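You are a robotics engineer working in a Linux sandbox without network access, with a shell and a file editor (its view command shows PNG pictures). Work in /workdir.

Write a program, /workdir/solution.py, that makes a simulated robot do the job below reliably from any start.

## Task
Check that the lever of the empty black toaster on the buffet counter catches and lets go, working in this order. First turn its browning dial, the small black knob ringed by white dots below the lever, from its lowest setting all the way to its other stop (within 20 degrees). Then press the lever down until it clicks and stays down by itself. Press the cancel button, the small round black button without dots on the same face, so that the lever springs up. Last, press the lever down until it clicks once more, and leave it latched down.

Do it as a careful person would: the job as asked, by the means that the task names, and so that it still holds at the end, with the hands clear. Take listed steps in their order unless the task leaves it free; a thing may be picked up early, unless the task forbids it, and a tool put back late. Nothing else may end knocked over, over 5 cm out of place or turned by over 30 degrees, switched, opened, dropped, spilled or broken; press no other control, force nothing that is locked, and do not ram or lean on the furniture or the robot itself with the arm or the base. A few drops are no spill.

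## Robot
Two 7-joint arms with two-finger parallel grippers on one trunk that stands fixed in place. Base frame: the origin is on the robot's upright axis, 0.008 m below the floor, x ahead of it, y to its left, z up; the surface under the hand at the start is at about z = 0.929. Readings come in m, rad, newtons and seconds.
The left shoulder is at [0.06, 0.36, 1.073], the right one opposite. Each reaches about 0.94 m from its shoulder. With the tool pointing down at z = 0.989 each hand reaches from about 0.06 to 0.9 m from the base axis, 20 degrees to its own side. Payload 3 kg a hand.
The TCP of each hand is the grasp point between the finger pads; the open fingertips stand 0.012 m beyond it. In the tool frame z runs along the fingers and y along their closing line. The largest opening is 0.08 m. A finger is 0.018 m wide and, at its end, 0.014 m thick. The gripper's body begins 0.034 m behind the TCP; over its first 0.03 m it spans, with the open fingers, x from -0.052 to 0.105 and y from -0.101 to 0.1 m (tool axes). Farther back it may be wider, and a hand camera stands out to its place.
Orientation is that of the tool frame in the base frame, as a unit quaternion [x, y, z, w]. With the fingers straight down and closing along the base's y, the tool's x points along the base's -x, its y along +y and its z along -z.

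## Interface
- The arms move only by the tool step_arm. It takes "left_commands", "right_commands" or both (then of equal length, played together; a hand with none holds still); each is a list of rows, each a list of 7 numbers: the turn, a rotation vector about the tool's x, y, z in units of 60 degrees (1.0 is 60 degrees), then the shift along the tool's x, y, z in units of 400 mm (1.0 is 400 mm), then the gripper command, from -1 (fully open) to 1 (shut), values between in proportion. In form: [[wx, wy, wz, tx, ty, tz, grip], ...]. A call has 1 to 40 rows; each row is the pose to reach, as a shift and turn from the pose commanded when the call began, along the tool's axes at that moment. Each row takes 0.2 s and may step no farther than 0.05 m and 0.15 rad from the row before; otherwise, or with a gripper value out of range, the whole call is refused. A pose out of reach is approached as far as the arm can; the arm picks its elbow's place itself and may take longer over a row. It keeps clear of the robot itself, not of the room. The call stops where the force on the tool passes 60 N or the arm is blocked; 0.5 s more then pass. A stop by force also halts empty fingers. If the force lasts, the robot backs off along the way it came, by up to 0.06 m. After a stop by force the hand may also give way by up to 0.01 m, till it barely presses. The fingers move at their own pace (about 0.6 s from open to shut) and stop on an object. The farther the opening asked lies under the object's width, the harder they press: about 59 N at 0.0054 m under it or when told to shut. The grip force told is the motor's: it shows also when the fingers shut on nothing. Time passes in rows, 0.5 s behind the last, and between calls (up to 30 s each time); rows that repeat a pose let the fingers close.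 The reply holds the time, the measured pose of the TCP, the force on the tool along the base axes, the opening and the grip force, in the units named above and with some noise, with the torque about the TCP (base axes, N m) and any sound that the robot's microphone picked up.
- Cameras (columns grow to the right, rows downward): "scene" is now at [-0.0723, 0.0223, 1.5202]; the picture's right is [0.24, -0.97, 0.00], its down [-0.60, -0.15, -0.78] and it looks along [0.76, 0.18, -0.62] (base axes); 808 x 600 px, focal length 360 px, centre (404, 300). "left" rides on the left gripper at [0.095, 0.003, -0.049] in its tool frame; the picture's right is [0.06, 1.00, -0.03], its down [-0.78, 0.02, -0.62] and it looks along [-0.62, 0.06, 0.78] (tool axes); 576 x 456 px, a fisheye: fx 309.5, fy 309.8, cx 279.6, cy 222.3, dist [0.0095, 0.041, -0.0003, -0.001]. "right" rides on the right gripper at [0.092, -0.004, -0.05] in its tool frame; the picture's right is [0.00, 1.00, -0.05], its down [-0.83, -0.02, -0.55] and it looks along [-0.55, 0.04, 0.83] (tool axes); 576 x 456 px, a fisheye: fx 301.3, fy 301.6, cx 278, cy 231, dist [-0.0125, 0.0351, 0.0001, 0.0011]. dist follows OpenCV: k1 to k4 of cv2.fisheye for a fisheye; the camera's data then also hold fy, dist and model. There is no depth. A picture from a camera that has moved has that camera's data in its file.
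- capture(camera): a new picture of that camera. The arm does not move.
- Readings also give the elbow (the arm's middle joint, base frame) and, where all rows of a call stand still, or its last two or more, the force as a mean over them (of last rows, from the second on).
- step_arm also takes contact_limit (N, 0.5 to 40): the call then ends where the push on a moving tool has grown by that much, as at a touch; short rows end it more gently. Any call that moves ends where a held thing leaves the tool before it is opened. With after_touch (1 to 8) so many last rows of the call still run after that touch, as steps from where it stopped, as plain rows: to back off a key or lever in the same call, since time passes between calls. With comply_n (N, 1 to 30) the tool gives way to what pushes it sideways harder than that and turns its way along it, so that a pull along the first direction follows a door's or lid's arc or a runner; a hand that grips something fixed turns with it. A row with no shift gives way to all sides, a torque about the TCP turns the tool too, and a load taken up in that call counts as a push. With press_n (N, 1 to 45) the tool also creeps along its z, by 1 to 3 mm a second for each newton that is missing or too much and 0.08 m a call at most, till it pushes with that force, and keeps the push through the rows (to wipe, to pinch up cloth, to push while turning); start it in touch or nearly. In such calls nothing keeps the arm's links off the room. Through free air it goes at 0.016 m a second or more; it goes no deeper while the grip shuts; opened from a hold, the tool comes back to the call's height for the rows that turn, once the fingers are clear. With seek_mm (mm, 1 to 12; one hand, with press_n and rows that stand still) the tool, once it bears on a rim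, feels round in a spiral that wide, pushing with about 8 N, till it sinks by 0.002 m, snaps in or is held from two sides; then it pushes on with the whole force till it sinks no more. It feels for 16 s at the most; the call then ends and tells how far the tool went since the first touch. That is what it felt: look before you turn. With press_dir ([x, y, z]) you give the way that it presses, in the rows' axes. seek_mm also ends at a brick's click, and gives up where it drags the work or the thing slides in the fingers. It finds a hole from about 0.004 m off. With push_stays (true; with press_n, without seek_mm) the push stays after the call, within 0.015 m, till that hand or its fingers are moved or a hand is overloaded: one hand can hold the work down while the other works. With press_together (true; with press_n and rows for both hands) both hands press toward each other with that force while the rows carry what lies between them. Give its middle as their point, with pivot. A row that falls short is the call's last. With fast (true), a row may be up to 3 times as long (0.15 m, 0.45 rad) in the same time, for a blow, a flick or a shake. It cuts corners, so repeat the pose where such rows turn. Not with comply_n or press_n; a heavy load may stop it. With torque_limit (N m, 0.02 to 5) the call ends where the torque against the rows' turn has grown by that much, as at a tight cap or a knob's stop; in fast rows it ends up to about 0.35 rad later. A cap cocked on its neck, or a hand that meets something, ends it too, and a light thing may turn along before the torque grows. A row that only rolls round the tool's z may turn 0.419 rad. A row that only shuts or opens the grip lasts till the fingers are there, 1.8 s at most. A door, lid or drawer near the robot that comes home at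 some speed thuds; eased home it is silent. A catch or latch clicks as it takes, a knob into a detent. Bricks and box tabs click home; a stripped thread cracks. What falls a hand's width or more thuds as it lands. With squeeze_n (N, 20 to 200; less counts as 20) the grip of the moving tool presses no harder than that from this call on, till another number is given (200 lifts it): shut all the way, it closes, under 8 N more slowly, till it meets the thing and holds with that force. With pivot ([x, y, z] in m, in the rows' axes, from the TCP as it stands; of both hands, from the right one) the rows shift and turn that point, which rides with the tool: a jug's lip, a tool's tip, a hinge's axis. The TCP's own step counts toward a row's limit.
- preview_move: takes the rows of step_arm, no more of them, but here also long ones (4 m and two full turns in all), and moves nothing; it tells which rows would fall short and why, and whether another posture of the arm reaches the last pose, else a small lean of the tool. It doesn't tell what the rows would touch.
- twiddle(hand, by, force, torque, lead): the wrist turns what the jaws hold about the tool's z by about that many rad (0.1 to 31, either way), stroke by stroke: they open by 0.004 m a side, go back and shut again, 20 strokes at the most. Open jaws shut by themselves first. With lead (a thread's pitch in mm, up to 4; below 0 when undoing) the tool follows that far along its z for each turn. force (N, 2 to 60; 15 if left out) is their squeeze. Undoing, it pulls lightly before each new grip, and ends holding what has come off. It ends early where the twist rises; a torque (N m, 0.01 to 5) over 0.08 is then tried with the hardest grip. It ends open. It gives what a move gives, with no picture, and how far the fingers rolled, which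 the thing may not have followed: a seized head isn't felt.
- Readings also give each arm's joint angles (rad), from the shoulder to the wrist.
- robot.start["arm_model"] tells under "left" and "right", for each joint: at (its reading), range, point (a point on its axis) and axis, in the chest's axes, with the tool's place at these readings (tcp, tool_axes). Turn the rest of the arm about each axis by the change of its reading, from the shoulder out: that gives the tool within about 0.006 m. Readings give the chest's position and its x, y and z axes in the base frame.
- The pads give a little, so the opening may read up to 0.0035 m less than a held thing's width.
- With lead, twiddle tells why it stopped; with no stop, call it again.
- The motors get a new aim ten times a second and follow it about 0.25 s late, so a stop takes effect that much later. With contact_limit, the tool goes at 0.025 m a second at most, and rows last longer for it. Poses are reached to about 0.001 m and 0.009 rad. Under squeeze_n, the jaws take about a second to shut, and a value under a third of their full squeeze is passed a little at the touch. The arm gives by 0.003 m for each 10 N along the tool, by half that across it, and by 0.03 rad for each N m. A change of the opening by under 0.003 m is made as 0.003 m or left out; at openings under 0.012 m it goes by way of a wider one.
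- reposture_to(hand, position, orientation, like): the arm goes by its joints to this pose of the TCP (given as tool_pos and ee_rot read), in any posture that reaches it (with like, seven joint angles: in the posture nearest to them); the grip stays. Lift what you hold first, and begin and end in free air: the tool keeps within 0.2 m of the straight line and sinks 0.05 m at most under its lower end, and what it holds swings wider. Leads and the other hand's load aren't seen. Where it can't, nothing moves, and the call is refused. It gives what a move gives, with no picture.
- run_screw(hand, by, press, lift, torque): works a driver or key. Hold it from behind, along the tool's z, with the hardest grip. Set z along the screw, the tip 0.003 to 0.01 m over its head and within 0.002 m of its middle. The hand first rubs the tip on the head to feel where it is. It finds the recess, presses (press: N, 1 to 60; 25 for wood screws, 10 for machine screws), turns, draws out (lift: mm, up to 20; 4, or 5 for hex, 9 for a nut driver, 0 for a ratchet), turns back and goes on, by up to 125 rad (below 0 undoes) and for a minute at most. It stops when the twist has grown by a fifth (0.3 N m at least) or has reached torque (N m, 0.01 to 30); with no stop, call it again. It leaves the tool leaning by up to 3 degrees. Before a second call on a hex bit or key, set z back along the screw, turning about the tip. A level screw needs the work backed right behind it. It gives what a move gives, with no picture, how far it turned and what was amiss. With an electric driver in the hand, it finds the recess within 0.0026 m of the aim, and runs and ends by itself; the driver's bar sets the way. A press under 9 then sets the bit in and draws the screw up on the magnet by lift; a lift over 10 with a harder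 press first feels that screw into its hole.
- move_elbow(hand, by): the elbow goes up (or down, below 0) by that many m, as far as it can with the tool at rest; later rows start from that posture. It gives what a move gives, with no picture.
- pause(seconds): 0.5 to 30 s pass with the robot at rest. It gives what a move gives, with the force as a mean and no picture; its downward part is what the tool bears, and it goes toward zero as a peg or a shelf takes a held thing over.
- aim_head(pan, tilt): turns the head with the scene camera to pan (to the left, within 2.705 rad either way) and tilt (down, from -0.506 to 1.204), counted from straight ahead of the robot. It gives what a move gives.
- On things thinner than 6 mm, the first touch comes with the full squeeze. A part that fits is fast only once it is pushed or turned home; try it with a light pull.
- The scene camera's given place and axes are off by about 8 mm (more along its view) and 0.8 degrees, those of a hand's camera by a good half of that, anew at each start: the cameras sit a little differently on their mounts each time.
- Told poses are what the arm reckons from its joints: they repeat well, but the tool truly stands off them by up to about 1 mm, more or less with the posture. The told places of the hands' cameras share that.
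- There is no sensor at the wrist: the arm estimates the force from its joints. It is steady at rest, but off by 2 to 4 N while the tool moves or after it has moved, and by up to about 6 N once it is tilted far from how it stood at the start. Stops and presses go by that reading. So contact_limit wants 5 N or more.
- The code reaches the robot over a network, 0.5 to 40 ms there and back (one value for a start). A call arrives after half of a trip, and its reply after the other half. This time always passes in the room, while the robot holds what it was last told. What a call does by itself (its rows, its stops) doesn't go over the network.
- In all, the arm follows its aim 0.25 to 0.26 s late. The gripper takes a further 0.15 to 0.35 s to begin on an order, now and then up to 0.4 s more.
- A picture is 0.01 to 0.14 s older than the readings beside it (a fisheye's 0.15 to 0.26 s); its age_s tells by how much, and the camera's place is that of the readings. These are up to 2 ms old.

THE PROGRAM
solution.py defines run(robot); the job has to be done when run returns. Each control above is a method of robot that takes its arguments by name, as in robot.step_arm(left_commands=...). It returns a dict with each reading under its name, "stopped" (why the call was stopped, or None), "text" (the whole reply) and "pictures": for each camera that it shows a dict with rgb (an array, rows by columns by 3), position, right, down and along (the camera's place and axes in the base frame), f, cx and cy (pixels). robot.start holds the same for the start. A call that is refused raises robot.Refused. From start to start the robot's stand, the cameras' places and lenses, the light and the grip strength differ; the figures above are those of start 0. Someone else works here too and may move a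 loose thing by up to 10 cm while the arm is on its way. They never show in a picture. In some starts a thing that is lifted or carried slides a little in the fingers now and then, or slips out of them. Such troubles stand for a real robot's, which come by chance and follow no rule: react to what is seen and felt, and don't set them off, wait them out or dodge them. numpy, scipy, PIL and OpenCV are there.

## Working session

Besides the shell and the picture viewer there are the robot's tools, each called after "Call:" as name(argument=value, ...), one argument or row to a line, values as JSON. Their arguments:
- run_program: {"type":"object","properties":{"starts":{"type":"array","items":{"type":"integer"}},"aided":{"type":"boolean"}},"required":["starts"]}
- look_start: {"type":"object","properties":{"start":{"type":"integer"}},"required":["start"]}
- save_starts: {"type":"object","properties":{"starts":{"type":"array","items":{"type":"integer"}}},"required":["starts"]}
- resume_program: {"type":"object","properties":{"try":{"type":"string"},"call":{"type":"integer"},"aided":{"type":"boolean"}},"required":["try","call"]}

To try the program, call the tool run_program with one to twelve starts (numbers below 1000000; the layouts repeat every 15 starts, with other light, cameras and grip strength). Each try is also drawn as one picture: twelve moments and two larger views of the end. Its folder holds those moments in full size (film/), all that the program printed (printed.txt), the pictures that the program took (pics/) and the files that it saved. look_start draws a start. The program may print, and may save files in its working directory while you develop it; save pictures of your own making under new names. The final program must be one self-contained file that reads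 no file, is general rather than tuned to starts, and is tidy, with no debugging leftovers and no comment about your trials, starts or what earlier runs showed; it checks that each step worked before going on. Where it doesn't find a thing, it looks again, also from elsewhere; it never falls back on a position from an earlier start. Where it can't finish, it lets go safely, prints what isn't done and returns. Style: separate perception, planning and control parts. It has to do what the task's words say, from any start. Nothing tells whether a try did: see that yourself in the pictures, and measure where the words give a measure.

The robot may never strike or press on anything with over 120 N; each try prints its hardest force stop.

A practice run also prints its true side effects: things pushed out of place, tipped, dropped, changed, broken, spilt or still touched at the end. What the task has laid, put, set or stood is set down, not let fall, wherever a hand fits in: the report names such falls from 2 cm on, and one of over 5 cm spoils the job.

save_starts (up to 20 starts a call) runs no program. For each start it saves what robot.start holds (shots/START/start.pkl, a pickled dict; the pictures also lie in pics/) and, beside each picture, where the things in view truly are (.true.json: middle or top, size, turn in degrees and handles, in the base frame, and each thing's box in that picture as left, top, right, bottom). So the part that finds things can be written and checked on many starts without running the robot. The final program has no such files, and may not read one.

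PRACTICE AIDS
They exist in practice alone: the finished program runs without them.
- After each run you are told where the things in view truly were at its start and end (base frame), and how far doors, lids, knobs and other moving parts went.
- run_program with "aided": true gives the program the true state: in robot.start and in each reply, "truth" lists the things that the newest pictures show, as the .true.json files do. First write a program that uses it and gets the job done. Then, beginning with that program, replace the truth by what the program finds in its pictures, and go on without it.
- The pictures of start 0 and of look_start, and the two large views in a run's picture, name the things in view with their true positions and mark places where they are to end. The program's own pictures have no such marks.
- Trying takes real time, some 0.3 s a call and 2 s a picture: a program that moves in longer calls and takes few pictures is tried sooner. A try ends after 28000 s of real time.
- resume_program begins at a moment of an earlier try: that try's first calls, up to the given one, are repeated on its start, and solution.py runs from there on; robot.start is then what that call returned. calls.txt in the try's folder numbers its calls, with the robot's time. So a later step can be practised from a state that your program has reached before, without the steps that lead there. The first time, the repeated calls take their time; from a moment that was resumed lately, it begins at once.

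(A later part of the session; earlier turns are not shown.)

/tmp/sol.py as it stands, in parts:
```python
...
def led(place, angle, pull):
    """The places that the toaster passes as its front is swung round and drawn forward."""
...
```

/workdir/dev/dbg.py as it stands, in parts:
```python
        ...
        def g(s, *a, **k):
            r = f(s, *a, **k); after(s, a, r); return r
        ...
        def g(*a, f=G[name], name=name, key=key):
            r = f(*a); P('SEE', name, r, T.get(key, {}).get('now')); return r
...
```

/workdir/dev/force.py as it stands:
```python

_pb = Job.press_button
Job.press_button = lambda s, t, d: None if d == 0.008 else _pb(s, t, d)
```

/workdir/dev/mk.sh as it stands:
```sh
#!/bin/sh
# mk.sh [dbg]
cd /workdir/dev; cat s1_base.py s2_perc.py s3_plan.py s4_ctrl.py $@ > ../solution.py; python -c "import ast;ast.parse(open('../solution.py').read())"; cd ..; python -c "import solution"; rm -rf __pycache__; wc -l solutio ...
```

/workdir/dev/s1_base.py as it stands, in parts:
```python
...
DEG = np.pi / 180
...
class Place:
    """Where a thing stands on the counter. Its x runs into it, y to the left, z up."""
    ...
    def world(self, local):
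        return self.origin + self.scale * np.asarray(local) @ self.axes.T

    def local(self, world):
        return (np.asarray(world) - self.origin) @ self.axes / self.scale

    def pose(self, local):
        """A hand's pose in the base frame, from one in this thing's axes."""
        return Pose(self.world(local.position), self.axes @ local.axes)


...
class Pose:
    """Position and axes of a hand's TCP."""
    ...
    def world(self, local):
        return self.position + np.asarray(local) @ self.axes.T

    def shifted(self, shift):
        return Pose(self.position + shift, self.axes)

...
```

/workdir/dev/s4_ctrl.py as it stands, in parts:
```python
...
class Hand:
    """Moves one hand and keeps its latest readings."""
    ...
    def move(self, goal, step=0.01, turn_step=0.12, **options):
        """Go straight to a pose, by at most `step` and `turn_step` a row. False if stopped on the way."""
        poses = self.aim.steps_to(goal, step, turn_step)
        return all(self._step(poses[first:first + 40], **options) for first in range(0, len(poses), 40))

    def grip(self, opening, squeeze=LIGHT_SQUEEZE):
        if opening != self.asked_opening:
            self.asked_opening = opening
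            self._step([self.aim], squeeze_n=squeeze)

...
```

```bash
cd /workdir; python dev/rep.py 019; for s in 15 20; do awk '/SHIFT/{n++} n>=1' runs/019_start$s/o.txt | sed 's/ q \[.*\]//; s/mnt.*//' | grep -v repo | cut -c1-150 | head -26; done
```

```text
8 D2/0.0 (-10,10)0.00 ^ (0,0)0.47 D251/250.0 ^ (0,0)0.48 v v v v STOP pop HELD ^ ^ (0,0)0.48 v | F26 sc0.11 [0.5 0.4 0.2 0.4]
15 D1/0.0 (-12,20)0.00 ^ LOST9 LOST10 D0/0.0 (-14,100)0.96 ^ STOP D-1/0.0 (0,0)1.71 D249/250.0 ^ (0,0)1.69 v v v v v v pop TAP ^ ^ None1.71 ^ None1.70 | F21 sc0.09 [ 3.4 39.3  6.3  9.9]
20 D0/0.0 (-26,50)0.00 ^ LOST9 LOST10 D0/0.0 (12,10)1.44 ^ (0,0)1.66 D253/250.0 ^ (0,0)1.66 v v v v REF REF v v pop TAP ^ ^ None1.64 ^ None1.65 ^ None1.65 ^ None1.64 ^ None1.65 | F13 sc0.10 [ 4.8  4.5  3.9 16.9]
28 D1/0.0 (38,10)0.00 ^ (0,0)1.73 D250/249.9 ^ (0,0)1.73 v v v v STOP pop HELD ^ ^ (-26,0)1.71 ^ (0,0)0.49 v | F25 sc0.10 [0.7 0.8 0.9 0.4]
SHIFT (-12, 20) dep 0.00 [[], [3], [5]]
   paus l 93.9  [ 669.9  269.1 1040.5] F [ 5.4 -1.  -2. ] M [ 0.28 -0.15  0.26] 0.0346  
LOOK 8 True 8 err [-0.07  0.63 -0.88 -0.05] at [806.73 338.46 927.12  21.88] 
SEE lever_is_down False -0.0
   step l 103.0 {'contact_limit': 7} [ 789.2  330.2 1081.9] F [ 6.4 -1.1  0. ] M [ 0.16 -0.05  0.25] 0.0346  
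   step l 104.9 {'squeeze_n': 20} [ 789.2  330.4 1083.5] F [4.8 1.8 2.3] M [ 0.24 -0.21 -0.05] 0.011  
   step l 106.1 {'contact_limit': 30} [ 782.7  336.4 1084.3] F [15.  -7.8  2. ] M [ 0.03 -0.69 -0.15] 0.0114  
EXPECT [797.3  349.48 927.12  18.88]
   step l 107.8 {'contact_limit': 30} [ 772.6  349.7 1085. ] F [15.2 -9.   3.8] M [ 0.06 -0.37  0.1 ] 0.0125  
EXPECT [788.47 360.98 927.12  15.88]
   step l 109.4 {'contact_limit': 30} [ 764.4  362.1 1084.6] F [14.4 -8.9  5.1] M [ 0.06 -0.18 -0.07] 0.0133  
EXPECT [780.25 372.92 927.12  12.88]
   step l 111.2 {'contact_limit': 30} [ 753.8  376.  1084.7] F [ 10.7 -11.4   4.7] M [-0.16 -0.18  0.12] 0.0141  
EXPECT [772.66 385.28 927.12   9.88]
   step l 112.9 {'squeeze_n': 20} [ 753.4  376.8 1084.5] F [ 4.5 -0.9  0.8] M [0.13 0.07 0.12] 0.0338  
   step l 114.2  [ 723.4  372.2 1083.8] F [ 5.7  0.9 -1.5] M [ 0.15 -0.07  0.09] 0.0338  
EXPECT [772.66 385.28 927.12   9.88]
   paus l 118.5  [ 590.1  305.1 1065.6] F [ 7.1  1.3 -2.7] M [ 0.26 -0.26  0.15] 0.0338  
LOOK 9 False 0 err [-3.34 39.28 -0.88  9.88] at [772.66 385.28 927.12   9.88] 
EXPECT [772.66 385.28 927.12   9.88]
   paus l 121.0  [ 604.4  310.6 1105.4] F [ 2.3  1.4 -1.3] M [ 0.08 -0.08 -0.31] 0.0338  
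LOOK 10 False 0 err [-3.34 39.28 -0.88  9.88] at [772.66 385.28 927.12   9.88] 
EXPECT [772.66 385.28 927.12   9.88]
   step l 126.8 {'squeeze_n': 20} [ 572.5  385.1 1326.7] F [ 0.2 -1.1  0.5] M [-0.04  0.04  0.16] 0.0  
   paus l 127.8  [ 572.5  385.1 1326.7] F [ 0.2 -1.   0.4] M [-0.03  0.02  0.14] 0.0  
   step l 130.1  [ 299.2  579.9 1369.9] F [ 0.8  0.2 -0.7] M [-0.06 -0.03  0.08] 0.0  
SHIFT (-26, 50) dep 0.00 [[], [], [21]]
   paus l 97.1  [ 538.4  122.5 1059.7] F [-0.5 -0.2 -0.8] M [-0.04 -0.3   0.12] 0.034  
LOOK 8 True 8 err [-0.62 -0.36 -1.18 -0.2 ] at [713.24 197.74 926.82  39.45] 
SEE lever_is_down False -0.0
   step l 103.7 {'contact_limit': 7} [ 695.9  188.4 1081.8] F [-0.9  0.2 -0.4] M [-0.1  -0.41  0.2 ] 0.034  
   step l 106.2 {'squeeze_n': 20} [ 696.6  188.4 1085.3] F [-0.2  1.  10.3] M [-0.19 -0.43 -0.05] 0.0143  
   step l 108.1 {'contact_limit': 30} [ 670.2  205.1 1085.6] F [ 1.5 -2.3 10.1] M [ 0.14 -0.81 -0.02] 0.0143  
EXPECT [685.76 214.16 926.82  32.95]
   step l 110.0 {'contact_limit': 30} [ 644.3  226.4 1085.8] F [ 8.6 -5.4  8.8] M [ 0.09 -0.94 -0.1 ] 0.0143  
EXPECT [660.31 233.59 926.82  26.44]
   step l 112.4 {'contact_limit': 30} [ 620.1  250.6 1085.9] F [ 6.2 -6.8  9.4] M [ 0.12 -0.73 -0.01] 0.0135  
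EXPECT [637.23 255.77 926.82  19.94]
   step l 115.1 {'contact_limit': 30} [ 596.7  278.9 1086. ] F [ 4.9 -6.9 10.4] M [ 0.2  -0.68  0.13] 0.0127  
EXPECT [616.81 280.42 926.82  13.44]
   step l 117.0 {'squeeze_n': 20} [ 596.6  278.9 1086.5] F [-0.4 -0.8 -0.6] M [ 0.08 -0.52  0.23] 0.0338  
   step l 118.4  [ 564.1  282.  1088.5] F [-0.3 -0.8 -0.2] M [ 0.15 -0.2   0.24] 0.0338  
EXPECT [616.81 280.42 926.82  13.44]
   paus l 122.5  [ 456.8  159.9 1059.6] F [ 0.8 -1.1 -0.2] M [ 0.08 -0.21  0.24] 0.0338  
LOOK 9 False 0 err [-2.98  4.48 -1.18 16.86] at [616.81 280.42 926.82  13.44] 
EXPECT [616.81 280.42 926.82  13.44]
   paus l 124.9  [ 468.5  167.6 1098.9] F [ 1.2 -0.1 -0.8] M [-0.03 -0.35  0.08] 0.0338  
LOOK 10 False 0 err [-2.98  4.48 -1.18 16.86] at [616.81 280.42 926.82  13.44] 
EXPECT [616.81 280.42 926.82  13.44]
   step l 131.6 {'squeeze_n': 20} [ 416.4  280.2 1326.6] F [ 0.1 -0.3 -1.7] M [ 0.13 -0.2  -0.01] 0.0  
   paus l 132.6  [ 416.4  280.2 1326.6] F [ 0.1 -0.3 -1.7] M [ 0.13 -0.2  -0.01] 0.0  
   step l 135.7  [ 302.6  579.5 1371.8] F [-0.8 -1.7  0.8] M [ 0.14 -0.06  0.09] 0.0  
```

```bash
cd /workdir; grep -E "^(LOOK (11|17)|SHIFT)" runs/019_start15/o.txt | cut -c1-110 | head -4; grep -E " 10[34]\.[079] " runs/019_start15/calls.txt runs/019_start20/calls.txt; grep REFUSED runs/019_start20/o.txt runs/014_start10/o.txt| cut -c1-220; cat > dev/e1.py <<'E'

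def run(robot):
    np.set_printoptions(precision=1, suppress=True)
    h = Hand(robot, 'left'); h.asked_opening = .034
    far = h.pose.position[0] > .75
    t0, ang, pull = (Place(.8067, .3385, .9271, 21.9 * DEG), -12 * DEG, .02) if far else (Place(.7132, .1977, .9268, 39.5 * DEG), -26 * DEG, .05)
    F0 = np.array(h.reading['left_force']); g = h.aim; loc = t0.local(g.position); T = {}
    def show(pl):
        T.update({t['name']: t for t in h.reading['truth']}); L = T['toaster lever']; v = np.array(L['centre']) - L['handles'][0]
        print('%.1f' % (pl.yaw / DEG), 'true %.1f' % np.degrees(np.arctan2(v[1], v[0])), (np.array(L['handles'][0]) - h.pose.position) * 1e3, L['centre'][2], L['now'], (h.reading['left_force'] - F0) @ pl.axes, h.opening, h.reading['stopped'] or '', h.heard)
    h.move(g.shifted(.003 * Z)); h.grip(0); show(t0)
    for dz in (.005, .007): h.move(g.shifted(dz * Z)); show(t0)
    P = led(t0, ang, pull)
    for pl in P[1:] + P[-2::-1]:
        h.move(Pose(pl.world(loc) + .007 * Z, g.axes), contact_limit=30); show(pl)
    h.move(g.shifted(.002 * Z)); show(t0); h.grip(.034); show(t0)
E
dev/mk.sh e1.py
```

```text
SHIFT (-12, 20) dep 0.00 [[], [3], [5]]
LOOK 11 True 44 err [ 0.72 -2.56 -6.32  0.07] at [776.72 343.44 921.68   0.07] mnt [ 0.02  0.19 -0.27  2.75 -1
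LOOK 17 True 8 err [-1.47  0.62  0.05 -0.08] at [774.53 346.62 928.05  -0.08] mnt [ 5.98 -0.36 -4.56 -4.44 -7.
SHIFT (-14, 100) dep 0.96 [[33], [5], [0]]
runs/019_start15/calls.txt:47 103.0 s step_arm
runs/019_start15/calls.txt:48 104.9 s step_arm
runs/019_start20/calls.txt:48 103.7 s step_arm
runs/019_start20/o.txt:REFUSED reposture_to it found no way there; nothing moved
runs/019_start20/o.txt:REFUSED reposture_to it found no way there; nothing moved
runs/014_start10/o.txt:REFUSED reposture_to it found no way there; nothing moved
runs/014_start10/o.txt:REFUSED reposture_to it found no way there; nothing moved
1207 solution.py
```

Call:
resume_program(
  try="019_start15",
  call=47,
  aided=true,
)

```text
start 15: the program crashed; ended at 104 s after 1 calls; force stops 0; side effects: toaster lever was not taken as far as it goes; picture: runs/020_start15/film.png
truly, at the start (base frame, m): toaster browning dial middle [0.813, 0.307, 0.966], turned to 0.0 degrees (shut 0.0, open 250.0); toaster lever middle [0.903, 0.376, 1.055], slid to -0.0 (shut 0.0, open 0.076)
truly, at the end (base frame, m): toaster browning dial middle [0.813, 0.307, 0.966], turned to 0.0 degrees (shut 0.0, open 250.0); toaster lever middle [0.903, 0.376, 1.055], slid to -0.0 (shut 0.0, open 0.076); toaster middle [0.931, 0.388, 1.023], turned -68.0 degrees; breakfast plate middle [0.877, 0.109, 1.231], turned -119.0 degrees; breakfast plate middle [0.877, 0.109, 1.238], turned -122.0 degrees; breakfast plate middle [0.878, 0.108, 1.245], turned -124.0 degrees; breakfast plate middle [0.878, 0.11, 1.251], turned -118.0 degrees; tea sachet middle [0.833, 0.592, 0.947], turned -76.0 degrees; tea caddy middle [0.789, 0.613, 0.991], turned -78.0 degrees; wire tea rack middle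 [0.788, 0.613, 1.051], turned -78.0 degrees; microwave door middle [0.74, 0.016, 1.082], turned to 0.0 degrees (shut 0.0, open 100.0); tea sachet middle [0.821, 0.653, 0.944], turned -77.0 degrees; stirrer drawer middle [0.732, 0.48, 0.765], slid to 0.0 (shut 0.0, open 0.38); microwave turntable middle [0.92, 0.013, 0.977], turned to 0.0 degrees (shut 0.0, open 90.0)
truly, parts that move: toaster browning dial turns from 0 (shut) to 250 (open) degrees: 0 at the start, 0 to 0 on the way, 0 at the end; toaster lever slides from 0 (shut) to 76 (open) mm: -0 at the start, -0 to -0 on the way, -0 at the end; microwave door turns from 0 (shut) to 100 (open) degrees: 0 at the start, 0 to 0 on the way, 0 at the end; stirrer drawer slides from 0 (shut) to 380 (open) mm: 0 at the start, 0 to 0 on the way, 0 at the end; microwave turntable turns from 0 (shut) to 90 (open) degrees: 0 at the start, 0 to 0 on the way, 0 at the end
Traceback (most recent call last):
  File "solution.py", line 1195, in run
    h = Hand(robot, 'left'); h.asked_opening = .034
  File "solution.py", line 854, in __init__
    self.arm = ArmModel(robot.start, side)
               ~~~~~~~~^^^^^^^^^^^^^^^^^^^
  File "solution.py", line 537, in __init__
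    self.lens = (start["pictures"][side]["position"] - told.position) @ told.axes
                 ~~~~~~~~~~~~~~~~~^^^^^^
KeyError: 'left'
```

Call:
resume_program(
  try="019_start20",
  call=48,
  aided=true,
)

```text
start 20: the program crashed; ended at 105 s after 1 calls; force stops 0; side effects: toaster lever was not taken as far as it goes; picture: runs/021_start20/film.png
truly, at the start (base frame, m): toaster browning dial middle [0.728, 0.171, 0.966], turned to 0.0 degrees (shut 0.0, open 250.0); toaster lever middle [0.793, 0.264, 1.054], slid to -0.0 (shut 0.0, open 0.076); microwave door middle [0.616, -0.083, 1.081], turned to 0.0 degrees (shut 0.0, open 100.0); dispenser napkin middle [0.759, -0.236, 1.317], its own corners [[0.704, -0.162, 1.317], [0.702, -0.301, 1.318], [0.81, -0.308, 1.318], [0.812, -0.169, 1.319]], 100% lying open; napkin dispenser middle [0.759, -0.233, 1.307], turned -89.0 degrees; dispenser napkin middle [0.763, -0.236, 1.316], its own corners [[0.708, -0.162, 1.316], [0.706, -0.301, 1.316], [0.814, -0.308, 1.318], [0.816, -0.169, 1.316]], 100% lying open; wrapped napkin refill middle [0.759, -0.233, 1.277], turned -89.0 degrees; tea caddy middle [0.674, 0.5, 0.988], turned -65.0 degrees; wire tea rack middle [0.674, 0.5, 1.044], turned -65.0 degrees; tea sachet middle [0.623, 0.514, 0.943], turned -65.0 degrees; tea sachet middle [0.652, 0.451, 0.943], turned -66.0 degrees; microwave time dial middle [0.593, -0.333, 1.087], turned to 0.0 degrees (shut 0.0, open 330.0)
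truly, at the end (base frame, m): toaster browning dial middle [0.728, 0.171, 0.966], turned to 0.0 degrees (shut 0.0, open 250.0); toaster lever middle [0.793, 0.264, 1.054], slid to -0.0 (shut 0.0, open 0.076); toaster middle [0.817, 0.284, 1.023], turned -50.0 degrees; breakfast plate middle [0.839, 0.016, 1.23], turned -142.0 degrees; breakfast plate middle [0.838, 0.016, 1.237], turned -145.0 degrees; breakfast plate middle [0.839, 0.016, 1.244], turned -147.0 degrees; breakfast plate middle [0.839, 0.017, 1.25], turned -141.0 degrees; microwave door middle [0.616, -0.083, 1.081], turned to 0.0 degrees (shut 0.0, open 100.0); tea sachet middle [0.652, 0.451, 0.943], turned -66.0 degrees; microwave turntable middle [0.797, -0.09, 0.976], turned to 0.0 degrees (shut 0.0, open 90.0); tea sachet middle [0.726, 0.485, 0.943], turned -66.0 degrees; tea caddy middle [0.674, 0.5, 0.988], turned -65.0 degrees; wire tea rack middle [0.674, 0.5, 1.044], turned -65.0 degrees; tea sachet middle [0.623, 0.514, 0.943], turned -65.0 degrees; stirrer drawer middle [0.619, 0.381, 0.764], slid to 0.0 (shut 0.0, open 0.38); tea sachet middle [0.698, 0.548, 0.943], turned -65.0 degrees
truly, parts that move: toaster browning dial turns from 0 (shut) to 250 (open) degrees: 0 at the start, 0 to 0 on the way, 0 at the end; toaster lever slides from 0 (shut) to 76 (open) mm: -0 at the start, -0 to -0 on the way, -0 at the end; microwave door turns from 0 (shut) to 100 (open) degrees: 0 at the start, 0 to 0 on the way, 0 at the end; microwave time dial turns from 0 (shut) to 330 (open) degrees: 0 at the start, 0 to 0 on the way, 0 at the end; microwave turntable turns from 0 (shut) to 90 (open) degrees: 0 at the start, 0 to 0 on the way, 0 at the end; stirrer drawer slides from 0 (shut) to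 380 (open) mm: 0 at the start, 0 to 0 on the way, 0 at the end; microwave stop button slides from 0 (shut) to 2 (open) mm: -0 at the start, -0 to -0 on the way, -0 at the end; microwave start button slides from 0 (shut) to 2 (open) mm: -0 at the start, -0 to -0 on the way, -0 at the end
Traceback (most recent call last):
  File "solution.py", line 1195, in run
    h = Hand(robot, 'left'); h.asked_opening = .034
  File "solution.py", line 854, in __init__
    self.arm = ArmModel(robot.start, side)
               ~~~~~~~~^^^^^^^^^^^^^^^^^^^
  File "solution.py", line 537, in __init__
    self.lens = (start["pictures"][side]["position"] - told.position) @ told.axes
                 ~~~~~~~~~~~~~~~~~^^^^^^
KeyError: 'left'
```

```bash
cd /workdir; sed -i "s/^    h = Hand(robot, 'left');/    robot.start['pictures'] = robot.capture(camera='left')['pictures']; h = Hand(robot, 'left');/" dev/e1.py; dev/mk.sh e1.py
```

```text
1207 solution.py
```

Call:
resume_program(
  try="019_start15",
  call=47,
  aided=true,
)

```text
start 15: the program ran to its end; ended at 121 s after 16 calls; force stops 0; side effects: toaster is still touched; toaster lever was not taken as far as it goes; picture: runs/022_start15/film.png
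truly, at the start (base frame, m): toaster browning dial middle [0.813, 0.307, 0.966], turned to 0.0 degrees (shut 0.0, open 250.0); toaster lever middle [0.903, 0.376, 1.055], slid to -0.0 (shut 0.0, open 0.076)
truly, at the end (base frame, m): toaster browning dial middle [0.789, 0.297, 0.966], turned to 0.0 degrees (shut 0.0, open 250.0); toaster lever middle [0.878, 0.367, 1.055], slid to -0.0 (shut 0.0, open 0.076); toaster cancel button middle [0.769, 0.353, 0.966], slid to -0.0 (shut 0.0, open 0.002); toaster middle [0.907, 0.379, 1.023], turned -67.0 degrees; breakfast plate middle [0.877, 0.109, 1.231], turned -119.0 degrees; breakfast plate middle [0.877, 0.109, 1.238], turned -122.0 degrees; breakfast plate middle [0.878, 0.108, 1.245], turned -124.0 degrees; breakfast plate middle [0.878, 0.11, 1.251], turned -118.0 degrees; microwave door middle [0.74, 0.016, 1.082], turned to 0.0 degrees (shut 0.0, open 100.0); tea caddy middle [0.789, 0.613, 0.991], turned -78.0 degrees; wire tea rack middle [0.788, 0.613, 1.051], turned -78.0 degrees; microwave turntable middle [0.92, 0.013, 0.977], turned to 0.0 degrees (shut 0.0, open 90.0); stirrer drawer middle [0.732, 0.48, 0.765], slid to 0.0 (shut 0.0, open 0.38)
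truly, parts that move: toaster browning dial turns from 0 (shut) to 250 (open) degrees: 0 at the start, 0 to 0 on the way, 0 at the end; toaster lever slides from 0 (shut) to 76 (open) mm: -0 at the start, -0 to 6.8 on the way, -0 at the end; toaster cancel button slides from 0 (shut) to 2 (open) mm: -0 at the start, -0 to -0 on the way, -0 at the end; microwave door turns from 0 (shut) to 100 (open) degrees: 0 at the start, 0 to 0 on the way, 0 at the end; stirrer drawer slides from 0 (shut) to 380 (open) mm: 0 at the start, 0 to 0 on the way, 0 at the end; microwave turntable turns from 0 (shut) to 90 (open) degrees: 0 at the start, 0 to 0 on the way, 0 at the end
21.9 true 21.6 [2.8 1.2 5.3] 1.055 0.0 [-2.2  1.7  1.3] 0.011  
21.9 true 21.6 [2.8 1.2 6.3] 1.055 -0.0 [-2.3  1.3 -4.3] 0.011  
21.9 true 21.8 [3.4 1.1 5.5] 1.055 -0.0 [ -1.3  -0.6 -10.6] 0.0114  
18.9 true 18.7 [3.9 1.3 6.3] 1.055 -0.0 [ 3.9  0.9 -9.5] 0.0114  
15.9 true 15.7 [4.5 0.5 6.3] 1.055 -0.0 [ 2.8 -0.8 -9.6] 0.011  
12.9 true 13.1 [4. 0. 6.] 1.055 -0.0 [  4.1   0.2 -12.9] 0.011  
9.9 true 9.7 [5.3 0.6 5.2] 1.055 -0.0 [  3.8   0.3 -11.2] 0.011  
12.9 true 12.7 [ 4.9 -0.1  5.9] 1.058 -0.0 [-13.2   6.6  -1.1] 0.011  
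15.9 true 15.9 [4.6 1.1 6.2] 1.056 0.0055 [-20.1   8.5   2.2] 0.011  
18.9 true 18.9 [-0.8  0.3  6.6] 1.056 0.0068 [-20.8  11.    4.4] 0.011  
21.9 true 22.6 [-2.1  0.3  5.8] 1.057 0.0064 [-30.6   7.3   7.3] 0.011  
21.9 true 22.4 [-2.8  0.2  6.6] 1.055 0.0064 [-36.8  10.9  12.4] 0.011  
21.9 true 22.7 [-3.6  0.8 -3. ] 1.055 -0.0 [-10.1   2.5  -1.2] 0.0338
```

Call:
resume_program(
  try="019_start20",
  call=48,
  aided=true,
)

```text
start 20: the program ran to its end; ended at 128 s after 16 calls; force stops 0; side effects: toaster lever was not taken as far as it goes; the hand isn't clear of toaster lever; picture: runs/023_start20/film.png
truly, at the start (base frame, m): toaster browning dial middle [0.728, 0.171, 0.966], turned to 0.0 degrees (shut 0.0, open 250.0); toaster lever middle [0.793, 0.264, 1.054], slid to -0.0 (shut 0.0, open 0.076); microwave door middle [0.616, -0.083, 1.081], turned to 0.0 degrees (shut 0.0, open 100.0); dispenser napkin middle [0.759, -0.236, 1.317], its own corners [[0.704, -0.162, 1.317], [0.702, -0.301, 1.318], [0.81, -0.308, 1.318], [0.812, -0.169, 1.319]], 100% lying open; napkin dispenser middle [0.759, -0.233, 1.307], turned -89.0 degrees; dispenser napkin middle [0.763, -0.236, 1.316], its own corners [[0.708, -0.162, 1.316], [0.706, -0.301, 1.316], [0.814, -0.308, 1.318], [0.816, -0.169, 1.316]], 100% lying open; wrapped napkin refill middle [0.759, -0.233, 1.277], turned -89.0 degrees; tea caddy middle [0.674, 0.5, 0.988], turned -65.0 degrees; wire tea rack middle [0.674, 0.5, 1.044], turned -65.0 degrees; tea sachet middle [0.623, 0.514, 0.943], turned -65.0 degrees; tea sachet middle [0.652, 0.451, 0.943], turned -66.0 degrees; microwave time dial middle [0.593, -0.333, 1.087], turned to 0.0 degrees (shut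 0.0, open 330.0)
truly, at the end (base frame, m): toaster browning dial middle [0.724, 0.167, 0.966], turned to 0.0 degrees (shut 0.0, open 250.0); toaster lever middle [0.798, 0.254, 1.054], slid to -0.0 (shut 0.0, open 0.076); toaster cancel button middle [0.693, 0.218, 0.966], slid to -0.0 (shut 0.0, open 0.002); toaster middle [0.823, 0.271, 1.023], turned -56.0 degrees; breakfast plate middle [0.839, 0.016, 1.23], turned -142.0 degrees; breakfast plate middle [0.838, 0.016, 1.237], turned -145.0 degrees; breakfast plate middle [0.839, 0.016, 1.244], turned -147.0 degrees; breakfast plate middle [0.839, 0.017, 1.25], turned -141.0 degrees; microwave door middle [0.616, -0.083, 1.081], turned to 0.0 degrees (shut 0.0, open 100.0); microwave turntable middle [0.797, -0.09, 0.976], turned to 0.0 degrees (shut 0.0, open 90.0); tea sachet middle [0.726, 0.485, 0.943], turned -66.0 degrees; tea caddy middle [0.674, 0.5, 0.988], turned -65.0 degrees; wire tea rack middle [0.674, 0.5, 1.044], turned -65.0 degrees; stirrer drawer middle [0.619, 0.381, 0.764], slid to 0.0 (shut 0.0, open 0.38); tea sachet middle [0.698, 0.548, 0.943], turned -65.0 degrees
truly, parts that move: toaster browning dial turns from 0 (shut) to 250 (open) degrees: 0 at the start, 0 to 0 on the way, 0 at the end; toaster lever slides from 0 (shut) to 76 (open) mm: -0 at the start, -0 to -0 on the way, -0 at the end; microwave door turns from 0 (shut) to 100 (open) degrees: 0 at the start, 0 to 0 on the way, 0 at the end; microwave time dial turns from 0 (shut) to 330 (open) degrees: 0 at the start, 0 to 0 on the way, 0 at the end; toaster cancel button slides from 0 (shut) to 2 (open) mm: -0 at the start, -0 to -0 on the way, -0 at the end; microwave turntable turns from 0 (shut) to 90 (open) degrees: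 0 at the start, 0 to 0 on the way, 0 at the end; stirrer drawer slides from 0 (shut) to 380 (open) mm: 0 at the start, 0 to 0 on the way, 0 at the end
39.5 true 39.6 [ 4.9 -0.5  5. ] 1.054 -0.0 [-0.3 -0.8  2.4] 0.0146  
39.5 true 39.6 [ 4.9 -0.5  4.9] 1.054 -0.0 [-0.8 -0.8 -3.8] 0.0146  
39.5 true 39.2 [5.6 0.1 4.7] 1.055 -0.0 [ 0.5 -0.9 -7.9] 0.0146  
33.0 true 33.0 [ 5.1 -0.4  4.8] 1.055 -0.0 [ 4.2 -1.9 -8.8] 0.0146  
26.5 true 27.0 [ 5.3 -1.6  5.2] 1.054 -0.0 [  4.9  -2.9 -10.5] 0.0146  
20.0 true 21.2 [ 4.6 -2.4  5.2] 1.055 -0.0 [ 5.1 -0.6 -9.6] 0.0143  
13.5 true 14.6 [ 4.4 -3.5  4.9] 1.056 -0.0 [ 2.1 -1.2 -8.5] 0.014  
20.0 true 19.8 [ 5.2 -2.4  4.7] 1.056 -0.0 [-2.7  1.5 -5.6] 0.0138  
26.5 true 25.0 [ 6.1 -1.6  5.2] 1.056 -0.0 [-3.9  0.6 -4.1] 0.014  
33.0 true 29.8 [ 6.2 -0.8  4.3] 1.056 -0.0 [-2.7  0.4 -4.1] 0.014  
39.5 true 34.4 [5.8 0.  4.1] 1.056 -0.0 [-4.4  1.3 -4.6] 0.014  
39.5 true 34.5 [5.8 0.3 5. ] 1.054 -0.0 [-7.7  2.3 -1.4] 0.014  
39.5 true 34.5 [5.8 0.1 4.7] 1.054 -0.0 [-0.4 -0.8  0.9] 0.0338
```

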